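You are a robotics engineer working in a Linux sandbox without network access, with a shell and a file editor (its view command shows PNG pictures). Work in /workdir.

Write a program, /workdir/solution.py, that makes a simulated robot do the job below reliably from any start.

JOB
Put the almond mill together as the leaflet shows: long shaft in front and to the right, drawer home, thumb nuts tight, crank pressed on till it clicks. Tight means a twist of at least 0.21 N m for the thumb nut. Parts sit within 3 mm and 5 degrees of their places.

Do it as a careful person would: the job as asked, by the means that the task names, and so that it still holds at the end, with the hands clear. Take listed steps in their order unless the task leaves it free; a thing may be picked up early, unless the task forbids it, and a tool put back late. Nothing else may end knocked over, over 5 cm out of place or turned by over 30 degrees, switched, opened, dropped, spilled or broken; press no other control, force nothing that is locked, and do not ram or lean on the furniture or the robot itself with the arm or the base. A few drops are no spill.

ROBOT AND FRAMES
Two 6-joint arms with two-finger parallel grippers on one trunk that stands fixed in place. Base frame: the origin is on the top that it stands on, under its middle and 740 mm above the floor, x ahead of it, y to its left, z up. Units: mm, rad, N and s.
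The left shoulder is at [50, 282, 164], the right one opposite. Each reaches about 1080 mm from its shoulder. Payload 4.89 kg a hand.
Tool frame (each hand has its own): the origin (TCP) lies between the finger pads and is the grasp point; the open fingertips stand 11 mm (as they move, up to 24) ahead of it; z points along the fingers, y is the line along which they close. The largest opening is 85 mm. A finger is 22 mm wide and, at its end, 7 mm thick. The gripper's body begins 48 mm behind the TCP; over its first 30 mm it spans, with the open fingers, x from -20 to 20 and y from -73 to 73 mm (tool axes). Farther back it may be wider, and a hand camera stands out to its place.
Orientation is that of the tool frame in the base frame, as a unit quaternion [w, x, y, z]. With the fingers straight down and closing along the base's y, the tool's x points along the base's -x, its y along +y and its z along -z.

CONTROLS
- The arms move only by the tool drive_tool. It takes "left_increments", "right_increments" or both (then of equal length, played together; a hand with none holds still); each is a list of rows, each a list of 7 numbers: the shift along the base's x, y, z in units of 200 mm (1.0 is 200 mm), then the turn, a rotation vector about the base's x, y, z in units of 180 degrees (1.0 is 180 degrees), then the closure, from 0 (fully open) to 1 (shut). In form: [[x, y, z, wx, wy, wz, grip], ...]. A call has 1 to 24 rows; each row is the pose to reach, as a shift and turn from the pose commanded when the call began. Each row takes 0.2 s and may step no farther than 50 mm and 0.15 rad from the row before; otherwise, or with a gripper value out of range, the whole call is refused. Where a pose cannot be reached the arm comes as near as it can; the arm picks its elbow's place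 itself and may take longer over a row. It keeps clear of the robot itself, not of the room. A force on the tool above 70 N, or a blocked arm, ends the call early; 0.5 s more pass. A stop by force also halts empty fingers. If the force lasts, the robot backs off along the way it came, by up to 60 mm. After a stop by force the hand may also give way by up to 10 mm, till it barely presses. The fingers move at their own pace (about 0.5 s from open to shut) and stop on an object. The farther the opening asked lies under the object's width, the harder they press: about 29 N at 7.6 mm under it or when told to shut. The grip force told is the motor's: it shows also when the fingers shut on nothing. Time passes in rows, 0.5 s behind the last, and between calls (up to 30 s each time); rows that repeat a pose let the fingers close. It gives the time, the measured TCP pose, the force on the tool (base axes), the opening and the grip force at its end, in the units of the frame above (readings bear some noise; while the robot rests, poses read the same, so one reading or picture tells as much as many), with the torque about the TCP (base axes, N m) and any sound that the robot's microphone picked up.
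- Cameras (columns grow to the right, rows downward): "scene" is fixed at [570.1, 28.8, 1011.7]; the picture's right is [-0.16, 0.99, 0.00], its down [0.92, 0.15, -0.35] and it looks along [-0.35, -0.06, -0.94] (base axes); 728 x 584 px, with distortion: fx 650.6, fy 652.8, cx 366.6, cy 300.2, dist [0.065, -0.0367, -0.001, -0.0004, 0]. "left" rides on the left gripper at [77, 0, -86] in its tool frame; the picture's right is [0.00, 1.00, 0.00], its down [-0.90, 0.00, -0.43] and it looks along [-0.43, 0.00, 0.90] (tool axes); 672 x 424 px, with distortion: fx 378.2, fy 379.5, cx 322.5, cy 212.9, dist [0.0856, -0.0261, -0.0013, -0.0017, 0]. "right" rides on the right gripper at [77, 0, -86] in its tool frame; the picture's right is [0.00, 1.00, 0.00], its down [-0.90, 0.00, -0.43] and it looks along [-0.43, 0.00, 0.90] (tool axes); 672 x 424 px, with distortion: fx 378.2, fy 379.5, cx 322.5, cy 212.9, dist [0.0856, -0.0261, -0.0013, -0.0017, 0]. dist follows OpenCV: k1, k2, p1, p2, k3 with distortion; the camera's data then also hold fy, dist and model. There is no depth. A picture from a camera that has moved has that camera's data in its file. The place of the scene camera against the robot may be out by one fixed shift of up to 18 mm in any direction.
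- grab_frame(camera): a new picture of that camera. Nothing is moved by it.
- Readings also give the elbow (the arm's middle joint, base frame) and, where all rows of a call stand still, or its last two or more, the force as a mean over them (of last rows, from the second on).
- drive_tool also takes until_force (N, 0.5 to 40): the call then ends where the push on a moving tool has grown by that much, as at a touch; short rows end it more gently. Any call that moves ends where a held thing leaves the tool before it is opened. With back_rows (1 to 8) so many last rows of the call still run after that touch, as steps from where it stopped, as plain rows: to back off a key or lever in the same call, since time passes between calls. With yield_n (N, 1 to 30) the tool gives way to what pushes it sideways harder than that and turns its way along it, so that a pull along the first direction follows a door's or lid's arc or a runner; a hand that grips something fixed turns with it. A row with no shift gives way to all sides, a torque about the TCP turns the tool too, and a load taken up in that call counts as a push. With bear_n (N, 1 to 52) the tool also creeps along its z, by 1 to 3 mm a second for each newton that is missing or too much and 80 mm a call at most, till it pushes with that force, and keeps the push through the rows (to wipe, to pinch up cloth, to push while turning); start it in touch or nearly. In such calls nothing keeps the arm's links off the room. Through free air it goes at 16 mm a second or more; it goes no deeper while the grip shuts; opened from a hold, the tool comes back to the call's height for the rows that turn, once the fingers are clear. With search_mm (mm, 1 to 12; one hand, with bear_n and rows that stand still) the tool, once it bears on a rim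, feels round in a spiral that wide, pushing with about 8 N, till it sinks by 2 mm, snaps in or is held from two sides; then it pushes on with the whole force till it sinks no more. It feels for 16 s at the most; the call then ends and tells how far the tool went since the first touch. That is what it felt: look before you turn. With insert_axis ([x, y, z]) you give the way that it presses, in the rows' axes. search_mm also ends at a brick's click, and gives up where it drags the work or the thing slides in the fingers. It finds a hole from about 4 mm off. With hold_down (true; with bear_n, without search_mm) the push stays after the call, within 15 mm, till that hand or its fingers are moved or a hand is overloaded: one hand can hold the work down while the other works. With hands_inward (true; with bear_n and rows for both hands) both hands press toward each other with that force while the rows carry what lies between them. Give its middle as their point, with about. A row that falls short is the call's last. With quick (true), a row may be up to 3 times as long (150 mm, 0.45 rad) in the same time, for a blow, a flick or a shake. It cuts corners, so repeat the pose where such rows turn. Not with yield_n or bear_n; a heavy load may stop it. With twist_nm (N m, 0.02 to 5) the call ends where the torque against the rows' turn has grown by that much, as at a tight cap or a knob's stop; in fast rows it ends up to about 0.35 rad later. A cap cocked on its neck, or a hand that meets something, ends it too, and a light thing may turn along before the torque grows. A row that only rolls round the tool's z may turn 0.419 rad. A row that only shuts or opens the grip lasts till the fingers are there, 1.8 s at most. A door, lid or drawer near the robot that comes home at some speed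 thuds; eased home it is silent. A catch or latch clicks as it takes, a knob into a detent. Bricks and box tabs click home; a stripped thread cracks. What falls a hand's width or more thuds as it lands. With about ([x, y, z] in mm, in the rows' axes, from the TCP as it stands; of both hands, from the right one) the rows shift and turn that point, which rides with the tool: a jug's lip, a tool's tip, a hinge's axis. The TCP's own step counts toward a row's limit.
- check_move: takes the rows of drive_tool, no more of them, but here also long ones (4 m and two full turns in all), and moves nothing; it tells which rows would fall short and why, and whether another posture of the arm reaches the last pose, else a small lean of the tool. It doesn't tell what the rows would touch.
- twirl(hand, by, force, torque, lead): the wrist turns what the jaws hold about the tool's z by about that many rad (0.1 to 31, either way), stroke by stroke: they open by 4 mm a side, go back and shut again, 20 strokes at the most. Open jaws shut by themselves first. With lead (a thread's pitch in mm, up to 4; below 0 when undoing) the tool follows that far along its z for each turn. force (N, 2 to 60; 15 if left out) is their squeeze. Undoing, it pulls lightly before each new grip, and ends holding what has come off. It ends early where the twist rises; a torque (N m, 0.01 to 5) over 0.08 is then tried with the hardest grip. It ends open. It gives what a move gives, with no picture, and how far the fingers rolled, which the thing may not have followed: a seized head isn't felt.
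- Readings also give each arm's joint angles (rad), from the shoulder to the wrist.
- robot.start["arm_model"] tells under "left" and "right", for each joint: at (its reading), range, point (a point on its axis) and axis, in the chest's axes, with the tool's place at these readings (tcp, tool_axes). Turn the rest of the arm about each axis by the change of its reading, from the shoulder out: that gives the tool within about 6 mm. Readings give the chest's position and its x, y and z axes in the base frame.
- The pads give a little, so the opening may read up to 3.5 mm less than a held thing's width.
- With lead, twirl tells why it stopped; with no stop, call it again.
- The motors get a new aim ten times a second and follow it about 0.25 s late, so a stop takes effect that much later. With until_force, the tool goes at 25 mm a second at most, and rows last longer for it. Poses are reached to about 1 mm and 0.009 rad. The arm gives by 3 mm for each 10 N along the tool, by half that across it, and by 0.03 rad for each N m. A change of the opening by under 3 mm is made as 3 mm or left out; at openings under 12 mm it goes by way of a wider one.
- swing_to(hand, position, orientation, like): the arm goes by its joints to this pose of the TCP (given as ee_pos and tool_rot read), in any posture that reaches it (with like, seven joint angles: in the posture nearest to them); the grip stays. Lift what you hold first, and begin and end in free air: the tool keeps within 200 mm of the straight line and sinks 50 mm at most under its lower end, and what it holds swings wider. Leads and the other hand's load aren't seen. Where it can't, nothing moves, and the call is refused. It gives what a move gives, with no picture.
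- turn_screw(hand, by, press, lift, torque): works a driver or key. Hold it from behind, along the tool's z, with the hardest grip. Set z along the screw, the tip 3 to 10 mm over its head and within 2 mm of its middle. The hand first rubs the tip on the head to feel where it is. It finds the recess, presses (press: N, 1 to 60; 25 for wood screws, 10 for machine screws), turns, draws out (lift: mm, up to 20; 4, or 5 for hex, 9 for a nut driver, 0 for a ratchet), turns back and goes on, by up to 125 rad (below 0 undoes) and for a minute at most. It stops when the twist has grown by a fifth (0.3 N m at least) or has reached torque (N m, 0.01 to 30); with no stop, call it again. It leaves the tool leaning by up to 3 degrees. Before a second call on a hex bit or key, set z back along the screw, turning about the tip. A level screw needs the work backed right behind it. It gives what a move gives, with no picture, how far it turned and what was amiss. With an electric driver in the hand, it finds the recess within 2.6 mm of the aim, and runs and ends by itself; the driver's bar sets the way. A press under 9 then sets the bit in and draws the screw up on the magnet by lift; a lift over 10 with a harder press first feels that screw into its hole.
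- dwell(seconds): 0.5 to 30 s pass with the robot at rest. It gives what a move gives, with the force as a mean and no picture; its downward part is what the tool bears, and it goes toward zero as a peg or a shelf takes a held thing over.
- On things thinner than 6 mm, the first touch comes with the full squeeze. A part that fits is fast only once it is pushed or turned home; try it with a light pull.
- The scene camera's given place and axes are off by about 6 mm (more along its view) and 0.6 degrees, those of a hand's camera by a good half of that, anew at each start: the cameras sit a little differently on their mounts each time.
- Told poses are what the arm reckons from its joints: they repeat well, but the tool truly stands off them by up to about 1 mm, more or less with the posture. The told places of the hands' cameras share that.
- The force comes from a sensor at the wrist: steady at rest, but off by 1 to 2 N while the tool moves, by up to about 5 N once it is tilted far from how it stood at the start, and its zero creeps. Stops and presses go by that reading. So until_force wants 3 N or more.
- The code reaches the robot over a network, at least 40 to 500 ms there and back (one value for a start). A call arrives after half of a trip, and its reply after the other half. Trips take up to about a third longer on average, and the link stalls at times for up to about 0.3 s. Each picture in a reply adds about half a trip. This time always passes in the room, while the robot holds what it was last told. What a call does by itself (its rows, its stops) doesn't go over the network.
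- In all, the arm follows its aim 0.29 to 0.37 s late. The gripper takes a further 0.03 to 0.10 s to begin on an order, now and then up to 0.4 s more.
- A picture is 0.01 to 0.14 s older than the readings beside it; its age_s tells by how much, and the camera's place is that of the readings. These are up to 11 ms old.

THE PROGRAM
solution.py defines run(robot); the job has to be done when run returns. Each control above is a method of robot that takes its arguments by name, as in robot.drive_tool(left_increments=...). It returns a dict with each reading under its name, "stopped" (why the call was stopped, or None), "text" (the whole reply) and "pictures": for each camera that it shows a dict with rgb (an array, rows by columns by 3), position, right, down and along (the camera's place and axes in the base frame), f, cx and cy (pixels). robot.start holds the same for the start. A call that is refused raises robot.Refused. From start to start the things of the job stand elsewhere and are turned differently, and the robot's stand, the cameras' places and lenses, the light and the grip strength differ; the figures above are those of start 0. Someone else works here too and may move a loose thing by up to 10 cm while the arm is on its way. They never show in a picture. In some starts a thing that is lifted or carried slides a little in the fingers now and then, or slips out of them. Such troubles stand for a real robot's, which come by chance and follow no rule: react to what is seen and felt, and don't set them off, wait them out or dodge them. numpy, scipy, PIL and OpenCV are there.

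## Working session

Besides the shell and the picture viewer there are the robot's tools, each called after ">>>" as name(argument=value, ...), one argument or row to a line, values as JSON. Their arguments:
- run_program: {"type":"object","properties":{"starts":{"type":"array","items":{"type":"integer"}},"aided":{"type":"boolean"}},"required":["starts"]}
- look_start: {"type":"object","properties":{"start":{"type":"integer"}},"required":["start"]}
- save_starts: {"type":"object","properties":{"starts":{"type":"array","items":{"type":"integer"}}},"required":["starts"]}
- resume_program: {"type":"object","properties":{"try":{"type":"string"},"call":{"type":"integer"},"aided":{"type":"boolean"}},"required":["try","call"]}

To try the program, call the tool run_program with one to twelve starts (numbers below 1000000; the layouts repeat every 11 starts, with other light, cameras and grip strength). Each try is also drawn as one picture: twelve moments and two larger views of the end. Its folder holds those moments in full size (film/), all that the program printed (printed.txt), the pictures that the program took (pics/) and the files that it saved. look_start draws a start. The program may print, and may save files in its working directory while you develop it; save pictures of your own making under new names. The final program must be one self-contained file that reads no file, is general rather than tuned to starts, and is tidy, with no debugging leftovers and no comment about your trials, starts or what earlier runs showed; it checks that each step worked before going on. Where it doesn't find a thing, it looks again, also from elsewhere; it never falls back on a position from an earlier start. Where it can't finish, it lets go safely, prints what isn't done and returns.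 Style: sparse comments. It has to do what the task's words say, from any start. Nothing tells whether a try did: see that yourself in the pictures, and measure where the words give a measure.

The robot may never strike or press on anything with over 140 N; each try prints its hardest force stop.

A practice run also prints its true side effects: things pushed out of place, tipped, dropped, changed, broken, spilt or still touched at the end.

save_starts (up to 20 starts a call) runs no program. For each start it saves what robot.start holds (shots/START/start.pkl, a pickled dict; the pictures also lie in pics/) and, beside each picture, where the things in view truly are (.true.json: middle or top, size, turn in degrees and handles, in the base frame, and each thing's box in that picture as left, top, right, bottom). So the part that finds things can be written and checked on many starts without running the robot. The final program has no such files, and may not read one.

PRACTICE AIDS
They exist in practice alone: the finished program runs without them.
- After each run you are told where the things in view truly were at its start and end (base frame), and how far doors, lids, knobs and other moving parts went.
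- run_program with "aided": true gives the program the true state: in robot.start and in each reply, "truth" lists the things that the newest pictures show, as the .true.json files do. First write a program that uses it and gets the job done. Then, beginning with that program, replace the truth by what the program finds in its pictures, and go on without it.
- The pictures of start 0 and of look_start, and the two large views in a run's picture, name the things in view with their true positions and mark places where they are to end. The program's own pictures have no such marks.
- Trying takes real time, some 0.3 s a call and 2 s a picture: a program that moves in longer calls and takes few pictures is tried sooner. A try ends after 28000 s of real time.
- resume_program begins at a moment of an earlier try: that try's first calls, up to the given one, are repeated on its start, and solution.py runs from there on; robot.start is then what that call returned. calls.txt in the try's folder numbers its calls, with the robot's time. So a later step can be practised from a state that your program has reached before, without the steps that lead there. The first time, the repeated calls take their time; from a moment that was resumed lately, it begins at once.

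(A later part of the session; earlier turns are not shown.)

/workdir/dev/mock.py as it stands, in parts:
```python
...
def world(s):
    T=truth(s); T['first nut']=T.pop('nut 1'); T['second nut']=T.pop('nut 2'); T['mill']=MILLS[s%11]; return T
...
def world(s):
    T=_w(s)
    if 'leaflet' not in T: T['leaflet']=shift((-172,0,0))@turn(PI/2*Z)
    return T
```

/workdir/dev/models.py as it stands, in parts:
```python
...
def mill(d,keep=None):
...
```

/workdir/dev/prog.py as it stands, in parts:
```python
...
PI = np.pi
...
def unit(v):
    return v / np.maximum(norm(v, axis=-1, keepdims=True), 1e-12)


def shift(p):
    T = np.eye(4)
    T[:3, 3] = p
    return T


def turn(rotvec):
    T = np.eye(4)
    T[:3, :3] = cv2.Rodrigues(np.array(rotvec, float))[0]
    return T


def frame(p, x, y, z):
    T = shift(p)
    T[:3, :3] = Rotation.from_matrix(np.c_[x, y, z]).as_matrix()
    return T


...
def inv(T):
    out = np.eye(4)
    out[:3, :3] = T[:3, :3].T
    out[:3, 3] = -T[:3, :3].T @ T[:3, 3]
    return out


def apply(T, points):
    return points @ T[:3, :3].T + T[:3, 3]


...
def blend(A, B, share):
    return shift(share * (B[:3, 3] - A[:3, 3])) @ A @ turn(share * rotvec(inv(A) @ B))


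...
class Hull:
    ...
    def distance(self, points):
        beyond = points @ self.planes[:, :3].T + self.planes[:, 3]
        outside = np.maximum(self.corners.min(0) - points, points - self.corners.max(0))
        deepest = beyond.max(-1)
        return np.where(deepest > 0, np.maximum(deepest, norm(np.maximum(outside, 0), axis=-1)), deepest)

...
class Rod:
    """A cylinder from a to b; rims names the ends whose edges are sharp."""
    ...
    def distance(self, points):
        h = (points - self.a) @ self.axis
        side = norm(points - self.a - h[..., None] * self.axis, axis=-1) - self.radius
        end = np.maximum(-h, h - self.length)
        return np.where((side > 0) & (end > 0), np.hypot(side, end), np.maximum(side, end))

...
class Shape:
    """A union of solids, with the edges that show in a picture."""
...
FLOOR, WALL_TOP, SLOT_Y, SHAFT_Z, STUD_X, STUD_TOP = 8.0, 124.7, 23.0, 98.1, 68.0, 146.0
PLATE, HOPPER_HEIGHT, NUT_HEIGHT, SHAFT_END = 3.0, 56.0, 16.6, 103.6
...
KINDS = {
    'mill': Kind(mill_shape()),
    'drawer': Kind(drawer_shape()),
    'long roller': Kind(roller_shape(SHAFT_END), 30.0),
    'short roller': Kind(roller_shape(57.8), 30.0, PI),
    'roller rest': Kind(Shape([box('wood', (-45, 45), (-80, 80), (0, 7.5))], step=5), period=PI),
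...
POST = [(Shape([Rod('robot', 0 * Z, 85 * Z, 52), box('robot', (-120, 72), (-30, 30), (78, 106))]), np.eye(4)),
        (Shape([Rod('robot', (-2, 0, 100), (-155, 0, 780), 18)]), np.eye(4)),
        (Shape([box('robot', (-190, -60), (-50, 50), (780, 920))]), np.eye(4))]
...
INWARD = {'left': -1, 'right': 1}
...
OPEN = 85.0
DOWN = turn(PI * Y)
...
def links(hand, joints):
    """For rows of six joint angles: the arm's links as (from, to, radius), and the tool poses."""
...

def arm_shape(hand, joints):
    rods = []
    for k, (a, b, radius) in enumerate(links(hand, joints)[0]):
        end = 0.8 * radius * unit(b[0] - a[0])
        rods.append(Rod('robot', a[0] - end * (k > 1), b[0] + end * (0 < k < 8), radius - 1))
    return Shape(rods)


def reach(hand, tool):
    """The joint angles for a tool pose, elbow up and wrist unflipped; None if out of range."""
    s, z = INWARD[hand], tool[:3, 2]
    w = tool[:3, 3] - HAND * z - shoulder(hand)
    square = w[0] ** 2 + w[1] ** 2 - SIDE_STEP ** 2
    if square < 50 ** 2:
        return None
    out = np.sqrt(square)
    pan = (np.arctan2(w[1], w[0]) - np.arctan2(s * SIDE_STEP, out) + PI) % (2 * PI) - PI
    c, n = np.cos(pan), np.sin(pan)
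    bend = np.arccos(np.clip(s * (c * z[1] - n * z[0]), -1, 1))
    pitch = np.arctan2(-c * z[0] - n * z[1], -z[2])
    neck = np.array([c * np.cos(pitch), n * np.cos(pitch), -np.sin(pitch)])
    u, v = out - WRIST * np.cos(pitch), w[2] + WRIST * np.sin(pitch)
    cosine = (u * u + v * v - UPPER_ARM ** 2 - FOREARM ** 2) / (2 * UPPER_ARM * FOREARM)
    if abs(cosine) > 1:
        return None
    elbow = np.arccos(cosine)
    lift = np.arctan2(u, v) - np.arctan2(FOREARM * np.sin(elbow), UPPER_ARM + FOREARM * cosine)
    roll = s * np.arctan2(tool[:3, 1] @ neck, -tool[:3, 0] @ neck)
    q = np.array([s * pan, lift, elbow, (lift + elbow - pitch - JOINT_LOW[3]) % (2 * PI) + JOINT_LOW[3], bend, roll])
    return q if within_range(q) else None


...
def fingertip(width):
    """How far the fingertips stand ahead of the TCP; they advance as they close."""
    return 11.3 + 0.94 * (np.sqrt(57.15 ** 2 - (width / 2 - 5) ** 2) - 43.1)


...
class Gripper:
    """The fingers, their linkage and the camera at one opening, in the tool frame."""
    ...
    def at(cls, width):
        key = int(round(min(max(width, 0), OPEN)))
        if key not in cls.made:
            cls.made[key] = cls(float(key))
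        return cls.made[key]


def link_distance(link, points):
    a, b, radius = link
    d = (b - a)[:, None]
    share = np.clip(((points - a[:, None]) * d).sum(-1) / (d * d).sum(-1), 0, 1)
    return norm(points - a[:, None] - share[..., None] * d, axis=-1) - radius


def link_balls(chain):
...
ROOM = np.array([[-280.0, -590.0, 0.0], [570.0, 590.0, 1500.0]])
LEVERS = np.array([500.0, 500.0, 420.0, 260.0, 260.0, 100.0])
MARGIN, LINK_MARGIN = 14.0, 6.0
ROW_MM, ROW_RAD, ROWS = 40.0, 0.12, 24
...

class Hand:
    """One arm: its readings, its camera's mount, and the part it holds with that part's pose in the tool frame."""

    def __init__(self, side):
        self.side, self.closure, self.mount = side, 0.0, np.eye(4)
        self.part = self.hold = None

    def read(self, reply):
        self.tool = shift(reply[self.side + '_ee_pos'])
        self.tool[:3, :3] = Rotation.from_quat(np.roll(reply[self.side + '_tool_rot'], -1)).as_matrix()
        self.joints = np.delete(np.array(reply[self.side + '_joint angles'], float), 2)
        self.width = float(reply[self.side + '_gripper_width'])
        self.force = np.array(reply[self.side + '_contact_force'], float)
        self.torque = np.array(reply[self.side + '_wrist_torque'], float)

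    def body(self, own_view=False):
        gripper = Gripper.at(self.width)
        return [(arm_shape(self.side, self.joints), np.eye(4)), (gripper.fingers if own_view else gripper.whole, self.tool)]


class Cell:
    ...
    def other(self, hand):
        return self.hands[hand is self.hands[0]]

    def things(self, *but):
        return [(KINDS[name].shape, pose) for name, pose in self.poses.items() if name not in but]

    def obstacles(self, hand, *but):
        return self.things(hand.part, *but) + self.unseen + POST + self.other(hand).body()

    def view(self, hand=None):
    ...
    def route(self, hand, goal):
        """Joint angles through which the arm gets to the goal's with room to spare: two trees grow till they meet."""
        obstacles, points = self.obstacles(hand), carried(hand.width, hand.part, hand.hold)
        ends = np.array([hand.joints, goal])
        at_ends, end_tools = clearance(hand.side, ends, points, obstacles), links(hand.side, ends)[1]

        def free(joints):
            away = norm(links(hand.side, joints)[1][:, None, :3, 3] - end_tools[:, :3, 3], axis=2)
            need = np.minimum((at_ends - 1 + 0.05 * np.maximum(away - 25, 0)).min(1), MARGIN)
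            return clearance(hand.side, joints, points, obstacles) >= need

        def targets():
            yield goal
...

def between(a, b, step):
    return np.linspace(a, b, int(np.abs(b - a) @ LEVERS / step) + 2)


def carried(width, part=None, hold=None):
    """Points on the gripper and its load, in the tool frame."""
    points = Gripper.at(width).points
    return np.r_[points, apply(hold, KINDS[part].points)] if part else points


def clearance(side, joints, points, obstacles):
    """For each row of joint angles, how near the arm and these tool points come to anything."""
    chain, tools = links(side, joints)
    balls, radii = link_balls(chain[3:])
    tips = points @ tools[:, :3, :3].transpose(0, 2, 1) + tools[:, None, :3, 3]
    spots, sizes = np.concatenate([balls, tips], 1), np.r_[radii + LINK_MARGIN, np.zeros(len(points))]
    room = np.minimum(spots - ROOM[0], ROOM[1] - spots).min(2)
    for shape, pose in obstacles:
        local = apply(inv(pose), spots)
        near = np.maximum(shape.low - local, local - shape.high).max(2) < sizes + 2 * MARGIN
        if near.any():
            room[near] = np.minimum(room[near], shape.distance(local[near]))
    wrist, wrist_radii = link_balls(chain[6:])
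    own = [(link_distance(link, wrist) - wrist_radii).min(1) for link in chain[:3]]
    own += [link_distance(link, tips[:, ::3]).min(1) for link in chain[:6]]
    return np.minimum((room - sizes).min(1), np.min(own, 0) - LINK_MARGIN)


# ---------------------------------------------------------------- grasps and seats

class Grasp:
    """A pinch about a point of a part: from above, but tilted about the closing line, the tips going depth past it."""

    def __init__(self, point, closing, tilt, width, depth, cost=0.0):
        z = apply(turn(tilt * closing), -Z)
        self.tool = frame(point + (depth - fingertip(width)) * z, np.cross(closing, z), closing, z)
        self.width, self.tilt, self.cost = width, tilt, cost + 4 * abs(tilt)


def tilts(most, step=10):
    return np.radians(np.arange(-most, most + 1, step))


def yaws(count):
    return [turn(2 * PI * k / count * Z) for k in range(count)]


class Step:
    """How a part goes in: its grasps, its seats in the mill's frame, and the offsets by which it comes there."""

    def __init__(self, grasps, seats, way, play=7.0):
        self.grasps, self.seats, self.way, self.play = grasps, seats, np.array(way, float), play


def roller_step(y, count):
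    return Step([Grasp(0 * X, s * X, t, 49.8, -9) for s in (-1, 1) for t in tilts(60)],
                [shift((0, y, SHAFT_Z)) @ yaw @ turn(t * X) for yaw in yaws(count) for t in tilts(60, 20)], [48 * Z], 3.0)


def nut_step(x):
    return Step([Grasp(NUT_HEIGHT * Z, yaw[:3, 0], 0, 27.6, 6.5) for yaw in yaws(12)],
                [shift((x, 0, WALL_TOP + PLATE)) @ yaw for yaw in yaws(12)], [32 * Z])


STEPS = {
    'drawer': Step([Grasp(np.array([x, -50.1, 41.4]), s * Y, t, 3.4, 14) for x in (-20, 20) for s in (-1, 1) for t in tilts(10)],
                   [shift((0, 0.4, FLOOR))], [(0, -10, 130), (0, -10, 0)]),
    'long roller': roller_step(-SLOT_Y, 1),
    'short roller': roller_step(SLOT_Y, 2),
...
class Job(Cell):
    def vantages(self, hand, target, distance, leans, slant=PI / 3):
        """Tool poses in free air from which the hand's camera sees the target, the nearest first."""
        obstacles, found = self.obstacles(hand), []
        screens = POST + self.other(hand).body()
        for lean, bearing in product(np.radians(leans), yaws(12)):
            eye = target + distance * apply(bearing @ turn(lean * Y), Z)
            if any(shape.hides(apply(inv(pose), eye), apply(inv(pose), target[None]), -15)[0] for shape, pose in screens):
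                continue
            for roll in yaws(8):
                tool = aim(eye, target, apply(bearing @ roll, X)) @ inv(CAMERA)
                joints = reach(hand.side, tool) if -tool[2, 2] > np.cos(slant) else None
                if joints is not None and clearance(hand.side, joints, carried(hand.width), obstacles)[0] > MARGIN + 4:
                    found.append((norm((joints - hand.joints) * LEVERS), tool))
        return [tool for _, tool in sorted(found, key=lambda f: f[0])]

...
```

```bash
cd /workdir; python3 - <<'E'
p='src/c_arm.py'; s=open(p).read()
old=s[s.index("def arm_shape("):s.index("def reach(")]
new='''def arm_shape(hand, joints, extra=0.0):
    rods = []
    for k, (a, b, radius) in enumerate(links(hand, joints)[0]):
        end = 0.8 * radius * unit(b[0] - a[0])
        rods.append(Rod('robot', a[0] - end * (k > 1), b[0] + end * (0 < k < 8), radius - 1))
    return Shape(rods)


'''
s=s.replace(old,new.replace(", extra=0.0",""))
open(p,'w').write(s)
p='src/e_motion.py'; s=open(p).read()
s=s.replace("MARGIN, LINK_MARGIN = 14.0, 6.0","MARGIN, LINK_MARGIN, ARM_MARGIN = 14.0, 6.0, 27.0")
s=s.replace('''    def obstacles(self, hand, *but):
        return self.things(hand.part, *but) + self.unseen + POST + self.other(hand).body()
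''','''    def space(self, hand, *but):
        return Space(hand.side, self.things(hand.part, *but) + self.unseen + POST, self.other(hand).joints)
''')
s=s.replace("obstacles, points = self.obstacles(hand), carried","space, points = self.space(hand), carried")
s=s.replace("clearance(hand.side, ends, points, obstacles)","space.clearance(ends, points)").replace("clearance(hand.side, joints, points, obstacles)","space.clearance(joints, points)")
old=s[s.index("def between("):]
new=''
s=s.replace(old,new)
s=s.replace('''class Hand:''','''def between(a, b, step):
    return np.linspace(a, b, int(np.abs(b - a) @ LEVERS / step) + 2)


def carried(width, part=None, hold=None):
    """Points on the gripper and its load, in the tool frame."""
    points = Gripper.at(width).points
    return np.r_[points, apply(hold, KINDS[part].points)] if part else points


class Space:
    """What one arm has to keep clear of: the room, the things, itself and the idle arm."""

    def __init__(self, side, things, idle_joints):
        self.side = side
        self.idle, tools = links(next(s for s in INWARD if s != side), idle_joints)
        self.things = things + [(Gripper.at(OPEN).whole, tools[0])]

    def clearance(self, joints, points, more=()):
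        """For each row of joint angles, how near the arm and these points of the tool come to anything."""
        chain, tools = links(self.side, joints)
        balls, radii = link_balls(chain[3:])
        tips = points @ tools[:, :3, :3].transpose(0, 2, 1) + tools[:, None, :3, 3]
        spots, sizes = np.concatenate([balls, tips], 1), np.r_[radii + LINK_MARGIN, np.zeros(len(points))]
        room = np.minimum(spots - ROOM[0], ROOM[1] - spots).min(2)
        for shape, pose in [*self.things, *more]:
            local = apply(inv(pose), spots)
            near = np.maximum(shape.low - local, local - shape.high).max(2) < sizes + 2 * MARGIN
            if near.any():
                room[near] = np.minimum(room[near], shape.distance(local[near]))
        wrist, wrist_radii = link_balls(chain[6:])
        hand, load = np.split(tips[:, ::4], [len(Gripper.at(OPEN).points) // 4], 1)
        arms = [(link_distance(link, balls) - radii).min(1) for link in self.idle]
        arms += [(link_distance(link, wrist) - wrist_radii).min(1) for link in chain[:3]]
        arms += [link_distance(link, hand).min(1) for link in chain[:6] + self.idle]
        arms += [link_distance(link, load).min(1, initial=np.inf) + ARM_MARGIN - 4 for link in chain[:6] + self.idle]
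        return np.minimum((room - sizes).min(1), np.min(arms, 0) - ARM_MARGIN)

    def room(self, tools, points, more=()):
        """The least clearance over these tool poses; -inf where one is out of reach or the wrist would wind round."""
        joints = [reach(self.side, tool) for tool in tools]
        if any(q is None for q in joints) or np.ptp(joints, axis=0).max() > 1.5:
            return -np.inf
        return self.clearance(np.array(joints), points, more).min()


class Hand:''')
open(p,'w').write(s.rstrip('\n')+'\n\n\n')
p='src/f_plan.py'; s=open(p).read()
s='''# ---------------------------------------------------------------- grasps and seats

class Grasp:
    """A pinch about a point of a part, from above but tilted about the closing line; the tips go depth past the point."""

    def __init__(self, point, closing, tilt, width, depth, cost=0.0):
        z = apply(turn(tilt * closing), -Z)
        self.tool = frame(point + (depth - fingertip(width)) * z, np.cross(closing, z), closing, z)
        self.width, self.tilt, self.cost = width, tilt, cost + 3 * abs(tilt)


def tilts(most, step=10):
    return np.radians(np.arange(-most, most + 1, step))


def yaws(count):
    return [turn(2 * PI * k / count * Z) for k in range(count)]


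class Step:
    """How a part goes in: its grasps, its seats in the mill's frame, the offsets by which it comes there,
    how far each finger opens there, and further grasps that only serve to move it on the table."""

    def __init__(self, grasps, seats, way, play, spare=()):
        self.grasps, self.seats, self.way, self.play, self.spare = grasps, seats, np.array(way, float), play, list(spare)


def both(axis):
    return axis, -axis


def drawer_step():
    front = [Grasp(np.array([x, -50.1, 41.4]), c, t, 3.4, 14) for x in (-20, 20) for c in both(Y) for t in tilts(15, 5)]
    walls = [Grasp(s * half * axis + 41.4 * Z, c, t, 3.4, 14) for axis, half, s in ((X, 39, -1), (X, 39, 1), (Y, 50.1, 1))
             for c in both(axis) for t in tilts(45, 15)]
    return Step(front, [shift((0, 0.4, FLOOR))], [(0, -8, 130), (0, -8, 0)], 5, walls)


def roller_step(y, count):
    return Step([Grasp(0 * X, c, t, 49.8, -9) for c in both(X) for t in tilts(70)],
                [shift((0, y, SHAFT_Z)) @ yaw @ turn(t * X) for yaw in yaws(count) for t in tilts(60, 20)], [48 * Z], 3)


def hopper_step():
    return Step([Grasp(49 * Z, c, t, 56.2, 8) for c in both(X) for t in tilts(40)],
                [shift(WALL_TOP * Z) @ yaw for yaw in yaws(2)], [34 * Z], 7,
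                [Grasp(s * 43.5 * Y + 49 * Z, c, t, 3, 4) for s in (-1, 1) for c in both(Y) for t in tilts(30, 15)])


def nut_step(x):
    return Step([Grasp(12.5 * Z, yaw[:3, 0], t, 27.6, 3) for yaw in yaws(12) for t in tilts(45, 15)],
                [shift((x, 0, WALL_TOP + PLATE + THREAD)) @ yaw for yaw in yaws(12)], [25 * Z], 5)


def crank_step():
    hub = [Grasp((13 - 11 / np.cos(t) - 6.5 * abs(np.tan(t))) * X, c, t, 18, 4) for c in both(Y) for t in tilts(40)]
    arm = [Grasp(np.array([18.1, 32, 0]), c, t, 5, 3) for c in both(X) for t in tilts(45, 15)]
    handle = [Grasp(np.array([42, 60.3, 0]), c, t, 16.6, 3, 1) for c in both(Y) for t in tilts(45, 15)]
    return Step(hub, [shift((88, -SLOT_Y, SHAFT_Z)) @ turn(t * X) for t in tilts(90, 15)], [28 * X], 3.5, arm + handle)


def lid_step():
    return Step([Grasp(27 * Z, yaw[:3, 0], t, 18.4, 6) for yaw in yaws(12) for t in tilts(60, 15)],
                [shift((WALL_TOP + HOPPER_HEIGHT - 6) * Z) @ yaw for yaw in yaws(2)], [22 * Z], 7)


THREAD = 7.0
STEPS = {'drawer': drawer_step(), 'long roller': roller_step(-SLOT_Y, 1), 'short roller': roller_step(SLOT_Y, 2),
         'hopper': hopper_step(), 'first nut': nut_step(-STUD_X), 'second nut': nut_step(STUD_X),
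         'crank': crank_step(), 'lid': lid_step()}
BACK_OFF, LIFT, SPREAD, AMPLE, SCANT = 60.0, 20.0, 14.0, 5.0, 1.0


def backed(tool):
    return [tool @ shift(-d * Z) for d in np.linspace(0, BACK_OFF, 4)]


def room_to_pick(space, name, grasp, pose):
    tool = pose @ grasp.tool
    room = space.room(backed(tool), carried(grasp.width + SPREAD), [(KINDS[name].shape, pose)])
    if room > SCANT:
        room = min(room, space.room([tool], carried(grasp.width)),
                   space.room([shift(LIFT * Z) @ tool], carried(grasp.width, name, inv(grasp.tool))))
    return min(room, AMPLE)


def room_to_seat(space, name, grasp, mill, seat):
    step, tool = STEPS[name], mill @ seat @ grasp.tool
    points = carried(grasp.width + 2 * step.play)
    room = space.room([tool], points)
    if room > SCANT:
        way = [mill @ shift(offset) @ seat @ grasp.tool for offset in step.way] + [tool]
        room = space.room([blend(a, b, share) for a, b in zip(way, way[1:]) for share in (0, 0.35, 0.7)] + backed(tool), points)
    return min(room, AMPLE)


'''
open(p,'w').write(s)
p='src/g_job.py'; s=open(p).read()
s=s.replace("obstacles, found = self.obstacles(hand), []","space, found = self.space(hand), []").replace("clearance(hand.side, joints, carried(hand.width), obstacles)[0]","space.clearance(joints, carried(hand.width))[0]")
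open(p,'w').write(s)
E
python3 dev/build.py; cat > /tmp/p.py <<'E'
import sys; sys.path.insert(0,'/workdir/dev')
from mock import *
import prog,time
for s in range(11):
    W=world(s); mill=W['mill']; out=[]; t=time.time()
    for name,step in STEPS.items():
        obs=[(KINDS[n].shape,p) for n,p in W.items() if n!=name]+POST
        o=name[:2]+':'; direct=-9; anyp=-9; anys=-9
        for side in INWARD:
            idle=[h for h in INWARD if h!=side][0]
            sp=Space(side,obs,reach(idle,shift((330,-310*INWARD[idle],330))@DOWN))
            for g in step.grasps+step.spare:
                rp=room_to_pick(sp,name,g,W[name]); anyp=max(anyp,rp)
                if g in step.spare or (rp<=max(direct,SCANT) and anys>2): continue
                for seat in step.seats:
                    rs=room_to_seat(sp,name,g,mill,seat); anys=max(anys,rs); direct=max(direct,min(rs,rp))
                    if direct>=rp and anys>2: break
        out.append(f'{name[:2]} '+(f'{direct:.1f}' if direct>SCANT else f'NO pick {anyp:.1f} seat {anys:.1f}'))
        W[name]=mill@step.seats[0 if 'roller' not in name else 3]
        if 'nut' in name: W[name]=shift(-7*Z)@W[name]
    print(s,' | '.join(out),round(time.time()-t,1),flush=True)
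E
OMP_NUM_THREADS=1 timeout 570 python3 /tmp/p.py
```

```text
0 dr 3.8 | lo 2.3 | sh 2.3 | ho 5.0 | fi 5.0 | se 5.0 | cr 3.1 | li 5.0 12.7
1 dr NO pick 5.0 seat 5.0 | lo 2.3 | sh 2.3 | ho 5.0 | fi NO pick -1.1 seat 5.0 | se 5.0 | cr NO pick 1.5 seat 2.4 | li 5.0 18.6
2 dr NO pick 5.0 seat 5.0 | lo 2.3 | sh 2.3 | ho 5.0 | fi 5.0 | se 5.0 | cr NO pick 1.5 seat 2.4 | li 5.0 13.6
3 dr 3.8 | lo 2.3 | sh 2.3 | ho 5.0 | fi 5.0 | se 5.0 | cr 3.1 | li 5.0 15.1
4 dr NO pick 5.0 seat -4.3 | lo 2.3 | sh 2.3 | ho 5.0 | fi 5.0 | se 5.0 | cr NO pick 1.5 seat 2.2 | li 5.0 17.7
5 dr NO pick 5.0 seat 5.0 | lo 2.3 | sh 2.3 | ho 5.0 | fi 5.0 | se 5.0 | cr NO pick 0.8 seat 2.2 | li 5.0 15.8
6 dr 2.2 | lo 2.3 | sh 2.3 | ho 5.0 | fi 5.0 | se 5.0 | cr NO pick 2.4 seat 2.2 | li 5.0 15.3
7 dr 2.2 | lo 2.3 | sh 2.3 | ho 5.0 | fi 5.0 | se 5.0 | cr NO pick 0.8 seat 2.4 | li 5.0 21.7
8 dr 2.2 | lo 2.3 | sh 2.3 | ho 5.0 | fi 5.0 | se 5.0 | cr NO pick 2.4 seat 2.4 | li NO pick -0.1 seat 2.4 20.4
9 dr NO pick 5.0 seat 5.0 | lo 2.3 | sh 2.3 | ho 5.0 | fi 5.0 | se 5.0 | cr NO pick 1.5 seat 2.4 | li 5.0 13.3
10 dr 2.2 | lo 2.3 | sh 2.3 | ho 5.0 | fi 5.0 | se 5.0 | cr NO pick 2.4 seat 2.4 | li 5.0 19.6
```

```bash
cd /workdir; ls; ls src dev runs; wc -l src/*.py; cat src/a_geometry.py src/b_parts.py
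```

```text
dev
pics
runs
shots
solution.py
src
start0
dev:
__pycache__
build.py
bundle.py
data.py
exp1.py
exp_crank.py
harness.py
kin.py
mills.pkl
mock.py
models.py
mont.py
prog.py
shape.py
t_detect.py
util.py

runs:
002_start1
003_start8
004_start0
005_start0
006_start0
007_start0
007_start1
007_start10
007_start2
007_start3
007_start4
007_start5
007_start6
007_start7
007_start8
007_start9
008_start4
009_start0
009_start1
009_start2
009_start4
009_start7
010_start0
010_start2
010_start7
010_start8
011_start8
012_start8
013_start8
014_start8
015_start8
016_start8
017_start8

src:
a_geometry.py
b_parts.py
c_arm.py
d_vision.py
e_motion.py
f_plan.py
g_job.py
  226 src/a_geometry.py
  100 src/b_parts.py
  137 src/c_arm.py
  285 src/d_vision.py
  195 src/e_motion.py
   96 src/f_plan.py
  130 src/g_job.py
 1169 total
"""Puts the almond mill together: drawer, rollers, hopper, thumb nuts, crank, lid.

Parts are found by fitting their shapes to the pictures. Poses are 4x4 matrices in mm.
A part's own axes are those of the mill it ends up in: x to the right, y to the back, z up.
"""
from itertools import combinations, product

import cv2
import numpy as np
from scipy.ndimage import maximum_filter
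from scipy.spatial import ConvexHull, cKDTree
from scipy.spatial.transform import Rotation

X, Y, Z = np.eye(3)
PI = np.pi
norm = np.linalg.norm


class Failed(Exception):
    """A step could not be done."""


# ---------------------------------------------------------------- geometry

def unit(v):
    return v / np.maximum(norm(v, axis=-1, keepdims=True), 1e-12)


def shift(p):
    T = np.eye(4)
    T[:3, 3] = p
    return T


def turn(rotvec):
    T = np.eye(4)
    T[:3, :3] = cv2.Rodrigues(np.array(rotvec, float))[0]
    return T


def frame(p, x, y, z):
    T = shift(p)
    T[:3, :3] = Rotation.from_matrix(np.c_[x, y, z]).as_matrix()
    return T


def nudge(v):
    return shift(v[:3]) @ turn(v[3:6])


def inv(T):
    out = np.eye(4)
    out[:3, :3] = T[:3, :3].T
    out[:3, 3] = -T[:3, :3].T @ T[:3, 3]
    return out


def apply(T, points):
    return points @ T[:3, :3].T + T[:3, 3]


def rotvec(T):
    return Rotation.from_matrix(T[:3, :3]).as_rotvec()


def gap(A, B):
    """Distance and angle between two poses."""
    return norm(A[:3, 3] - B[:3, 3]), norm(rotvec(inv(A) @ B))


def blend(A, B, share):
    return shift(share * (B[:3, 3] - A[:3, 3])) @ A @ turn(share * rotvec(inv(A) @ B))


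def aim(eye, target, up):
    """A camera's pose."""
    along = unit(np.subtract(target, eye))
    right = unit(np.cross(along, up))
    return frame(eye, right, np.cross(along, right), along)


def across(t):
    a = unit(np.cross(t, np.eye(3)[np.argmin(np.abs(t), axis=-1)]))
    return a, np.cross(t, a)


def ring(axis, count):
    u, v = across(np.array(axis, float))
    a = np.arange(count)[:, None] * 2 * PI / count
    return np.cos(a) * u + np.sin(a) * v, np.cos(a) * v - np.sin(a) * u


class Hull:
    """A convex solid."""

    def __init__(self, stuff, corners):
        self.stuff, self.corners = stuff, np.array(corners, float)
        planes = ConvexHull(self.corners).equations
        self.planes = planes[np.unique(planes.round(5) + 0.0, axis=0, return_index=True)[1]]

    def distance(self, points):
        beyond = points @ self.planes[:, :3].T + self.planes[:, 3]
        outside = np.maximum(self.corners.min(0) - points, points - self.corners.max(0))
        deepest = beyond.max(-1)
        return np.where(deepest > 0, np.maximum(deepest, norm(np.maximum(outside, 0), axis=-1)), deepest)

    def edges(self, step):
        on = np.abs(self.corners @ self.planes[:, :3].T + self.planes[:, 3]) < 1e-4
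        for i, j in combinations(range(len(self.corners)), 2):
            d = self.corners[j] - self.corners[i]
            n = int(norm(d) / step + 0.4)
            if n and (on[i] & on[j]).sum() > 1:
                yield self.corners[i] + np.outer((np.arange(n) + 0.5) / n, d), np.tile(unit(d), (n, 1))


class Rod:
    """A cylinder from a to b; rims names the ends whose edges are sharp."""

    def __init__(self, stuff, a, b, radius, rims=(0, 1)):
        self.stuff, self.radius, self.rims = stuff, radius, rims
        self.a, self.b = np.array(a, float), np.array(b, float)
        self.axis, self.length = unit(self.b - self.a), norm(self.b - self.a)
        out = ring(self.axis, 24)[0]
        ends = [[*self.axis, -self.axis @ self.b], [*-self.axis, self.axis @ self.a]]
        self.planes = np.r_[np.c_[out, -out @ self.a - 0.992 * radius], ends]
        self.corners = np.r_[self.a + radius * out[::2], self.b + radius * out[::2]]

    def distance(self, points):
        h = (points - self.a) @ self.axis
        side = norm(points - self.a - h[..., None] * self.axis, axis=-1) - self.radius
        end = np.maximum(-h, h - self.length)
        return np.where((side > 0) & (end > 0), np.hypot(side, end), np.maximum(side, end))

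    def edges(self, step):
        out, along = ring(self.axis, max(12, int(2 * PI * self.radius / step)))
        for k in self.rims:
            yield (self.a, self.b)[k] + self.radius * out, along

    def flanks(self, eye, step):
        w = eye - self.a
        w = w - (w @ self.axis) * self.axis
        c, w = min(self.radius / max(norm(w), 1e-6), 1), unit(w)
        n = max(2, int(1.5 * self.length / step))
        spine = self.a + np.outer((np.arange(n) + 1) / (n + 1), self.b - self.a)
        for k in (-1, 1):
            out = c * w + k * np.sqrt(1 - c * c) * np.cross(self.axis, w)
            yield spine + self.radius * out, np.tile(self.axis, (n, 1))


def box(stuff, xs, ys, zs):
    return Hull(stuff, list(product(xs, ys, zs)))


def slab(stuff, xs, profile):
    return Hull(stuff, [(x, y, z) for x in xs for y, z in profile])


def joined(pairs):
    return [np.concatenate(column) for column in zip(*pairs)]


class Shape:
    """A union of solids, with the edges that show in a picture."""

    def __init__(self, solids, holes=(), step=4.0):
        self.solids, self.holes, self.step = solids, holes, step
        self.corners = np.concatenate([s.corners for s in solids])
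        self.low, self.high = self.corners.min(0), self.corners.max(0)
        self.middle, self.radius = (self.low + self.high) / 2, norm(self.high - self.low) / 2
        self.centres = np.array([s.corners.mean(0) for s in solids])
        self.radii = np.array([norm(s.corners - c, axis=1).max() for s, c in zip(solids, self.centres)])
        self.sharp = None

    def distance(self, points):
        return np.min([s.distance(points) for s in self.solids], axis=0)

    def skin(self, step):
        """Points spread over the corners and edges."""
        return np.concatenate([self.corners] + [p for s in self.solids for p, _ in s.edges(step)])

    def outline(self, eye):
        if self.sharp is None:
            points, along = joined(e for s in self.solids for e in s.edges(self.step))
            u, v = across(along)
            a = (np.arange(24)[:, None, None] + 0.37) * PI / 12
            solid = (self.distance(points + 0.4 * (np.cos(a) * u + np.sin(a) * v)) < 0).sum(0)
            keep = (np.abs(solid - 12) > 1) & (solid < 22)
            self.sharp = [(points[keep], along[keep])]
            for centre, axis, radius in self.holes:
                out, along = ring(axis, 14)
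                self.sharp.append((centre + radius * out, along))
        flanks = [f for s in self.solids if isinstance(s, Rod) for f in s.flanks(eye, self.step)]
        return joined(self.sharp + flanks)

    def hides(self, eye, points, slack=0.25):
        """Which of the points a solid hides from the eye; a positive slack shrinks the solids."""
        hidden = np.zeros(len(points), bool)
        if not len(points):
            return hidden
        sight = unit(points.mean(0) - eye)
        cone = np.arccos(np.clip((unit(points - eye) @ sight).min(), -1, 1))
        away = self.centres - eye
        size = np.arcsin(np.minimum((self.radii + 3) / norm(away, axis=1), 1))
        for k in np.flatnonzero((np.arccos(np.clip(unit(away) @ sight, -1, 1)) < cone + size) | (size > 1.5)):
            planes = self.solids[k].planes
            ahead = (points - eye) @ planes[:, :3].T
            t = -(planes[:, :3] @ eye + planes[:, 3] + slack) / np.where(ahead == 0, 1e-9, ahead)
            hidden |= np.maximum(np.where(ahead < 0, t, 0).max(1), 0) < np.minimum(np.where(ahead >= 0, t, 1).min(1), 1)
        return hidden

    def plan(self, count):
        """Points seen from above: on each kind of stuff, and (x, y) just around the shape."""
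        xy = np.random.default_rng(0).uniform(self.low[:2] - 12, self.high[:2] + 12, (4000, 2))
        tops = []
        for s in self.solids:
            room = -(xy @ s.planes[:, :2].T + s.planes[:, 3]) / np.where(np.abs(s.planes[:, 2]) < 1e-6, 1e-6, s.planes[:, 2])
            rising = s.planes[:, 2] > -1e-6
            top = room[:, rising].min(1)
            tops.append(np.where(top > room[:, ~rising].max(1), top, -np.inf))
        top, stuff = np.max(tops, 0), np.array([s.stuff for s in self.solids])[np.argmax(tops, 0)]
        on = np.isfinite(top)
        away = cKDTree(xy[on]).query(xy)[0]
        faces = {s.stuff: np.c_[xy, top - 2][on & (stuff == s.stuff)][:count] for s in self.solids}
        return faces, xy[(away > 7) & (away < 14)][:count]


# ---------------------------------------------------------------- the things

FLOOR, WALL_TOP, SLOT_Y, SHAFT_Z, STUD_X, STUD_TOP = 8.0, 124.7, 23.0, 98.1, 68.0, 146.0
PLATE, HOPPER_HEIGHT, NUT_HEIGHT, SHAFT_END = 3.0, 56.0, 16.6, 103.6


def mill_shape():
    solids = [box('red', (-60, 60), (-96.8, 59.8), (0, FLOOR)), box('red', (-43.1, 43.1), (52.2, 56), (FLOOR, 68.8))]
    for s in (-1, 1):
        wall = (s * 43.1, s * 54.9)
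        middle = [(k * y, z) for k in (-1, 1) for y, z in ((17.9, 94.1), (17.9, 123.2), (16.4, WALL_TOP))]
        solids += [box('red', wall, (-55.7, 55.7), (FLOOR, 94.1)), slab('red', wall, middle),
                   box('red', (s * 54.9, s * 80.9), (-11.9, 11.9), (114, WALL_TOP)),
                   Rod('steel', (s * STUD_X, 0, WALL_TOP), (s * STUD_X, 0, STUD_TOP), 3.05, (0,))]
        for k, tab in ((-1, -80.2), (1, 42.6)):
            horn = ((28, 94.1), (55.7, 94.1), (40.1, WALL_TOP), (29.5, WALL_TOP), (28, 123.2))
            solids += [slab('red', wall, [(k * y, z) for y, z in horn]),
                       box('red', (s * 60, s * 82.1), (tab - 11.8, tab + 11.8), (0, 3.7)),
                       Rod('steel', (s * 72.1, tab, 3.7), (s * 72.1, tab, 7.1), 4.9, (1,))]
    return Shape(solids, step=5)


def drawer_shape():
    solids = [box('wood', (-37.2, 37.2), (-48.4, 48.4), (0, 4.5)),
              Rod('brass', (0, -52, 24), (0, -60, 24), 4.3, ()), Rod('brass', (0, -60, 24), (0, -72, 24), 8.3, ())]
    for s in (-1, 1):
        solids += [box('wood', (-40.8, 40.8), (s * 48.4, s * 51.8), (0, 41.4)),
                   box('wood', (s * 37.2, s * 40.8), (-48.4, 48.4), (0, 41.4))]
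    return Shape(solids)


def roller_shape(end):
    return Shape([Rod('stone', -24.9 * X, 24.9 * X, 22),
                  Rod('steel', -41.7 * X, -24.9 * X, 7, (0,)), Rod('steel', 24.9 * X, 41.7 * X, 7, (1,)),
                  Rod('steel', -57.8 * X, -41.7 * X, 3.8, (0,)), Rod('steel', 41.7 * X, end * X, 3.8, (1,))], step=3)


def hopper_shape():
    funnel = [(i * x, j * y, z) for i in (-1, 1) for j in (-1, 1) for x, y, z in ((16.5, 16.5, PLATE), (28.1, 45.1, 41.8))]
    solids = [box('steel', (-81.1, 81.1), (-30.1, 30.1), (0, PLATE)), Hull('steel', funnel)]
    for s in (-1, 1):
        solids += [box('steel', (s * 25, s * 28.1), (-45.1, 45.1), (41.8, 55.8)),
                   box('steel', (-25, 25), (s * 42, s * 45.1), (41.8, 55.8))]
    return Shape(solids, [((s * STUD_X, 0, PLATE), Z, 3.8) for s in (-1, 1)])


def nut_shape():
    return Shape([Rod('brass', 6.3 * Z, NUT_HEIGHT * Z, 13.8), Rod('brass', 0 * Z, 6.3 * Z, 6.8, (0,))],
                 [(NUT_HEIGHT * Z, Z, 2.9)], step=3)


def crank_shape():
    """Origin at the socket's mouth, the arm along y."""
    return Shape([Rod('steel', 0 * X, 21.2 * X, 9), box('steel', (15.6, 20.6), (0, 66.6), (-6.5, 6.5)),
                  Rod('black', (26, 60.3, 0), (59, 60.3, 0), 8.3, (1,))], [(0 * X, X, 4.6)], step=3)


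def lid_shape():
    return Shape([box('wood', (-30.2, 30.2), (-47.2, 47.2), (6, 11.6)), box('wood', (-24, 24), (-41, 41), (0, 6)),
                  Rod('brass', 11.6 * Z, 18 * Z, 5.2, ()), Rod('brass', 18 * Z, 34 * Z, 9.2, ())])


class Kind:
    """A sort of thing: its shape, how high its origin rests, and the turn after which it looks the same."""

    def __init__(self, shape, height=0.0, period=2 * PI):
        self.shape, self.height, self.period = shape, height, period
        self.faces, self.around = shape.plan(48)
        self.points = shape.skin(15)


def leaflet_kind():
    """Only its foot stands out: higher up the wall behind has the same colour."""
    kind = Kind(Shape([slab('paper', (-210, 210), ((-96, 0), (96, 0), (52, 265)))], step=12))
    row = np.linspace(-198, 198, 17)
    inside = [(x, -88) for x in row] + list(product((-198, 198), range(-88, -50, 8)))
    kind.faces = {'paper': np.array([(x, y, 1.8 * (y + 96)) for x, y in inside])}
    kind.around = np.array([(x, -108) for x in row] + list(product((-226, 226), range(-96, -58, 8))), float)
    return kind


KINDS = {
    'mill': Kind(mill_shape()),
    'drawer': Kind(drawer_shape()),
    'long roller': Kind(roller_shape(SHAFT_END), 30.0),
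    'short roller': Kind(roller_shape(57.8), 30.0, PI),
    'roller rest': Kind(Shape([box('wood', (-45, 45), (-80, 80), (0, 7.5))], step=5), period=PI),
    'hopper': Kind(hopper_shape(), period=PI),
    'lid': Kind(lid_shape(), period=PI),
    'crank': Kind(crank_shape(), 9.0),
    'first nut': Kind(nut_shape(), period=0),
    'second nut': Kind(nut_shape(), period=0),
    'leaflet': leaflet_kind(),
}
POST = [(Shape([Rod('robot', 0 * Z, 85 * Z, 52), box('robot', (-120, 72), (-30, 30), (78, 106))]), np.eye(4)),
        (Shape([Rod('robot', (-2, 0, 100), (-155, 0, 780), 18)]), np.eye(4)),
        (Shape([box('robot', (-190, -60), (-50, 50), (780, 920))]), np.eye(4))]
LONG_END = Shape([Rod('steel', 64 * X, SHAFT_END * X, 3.8, (1,))], step=3)
```

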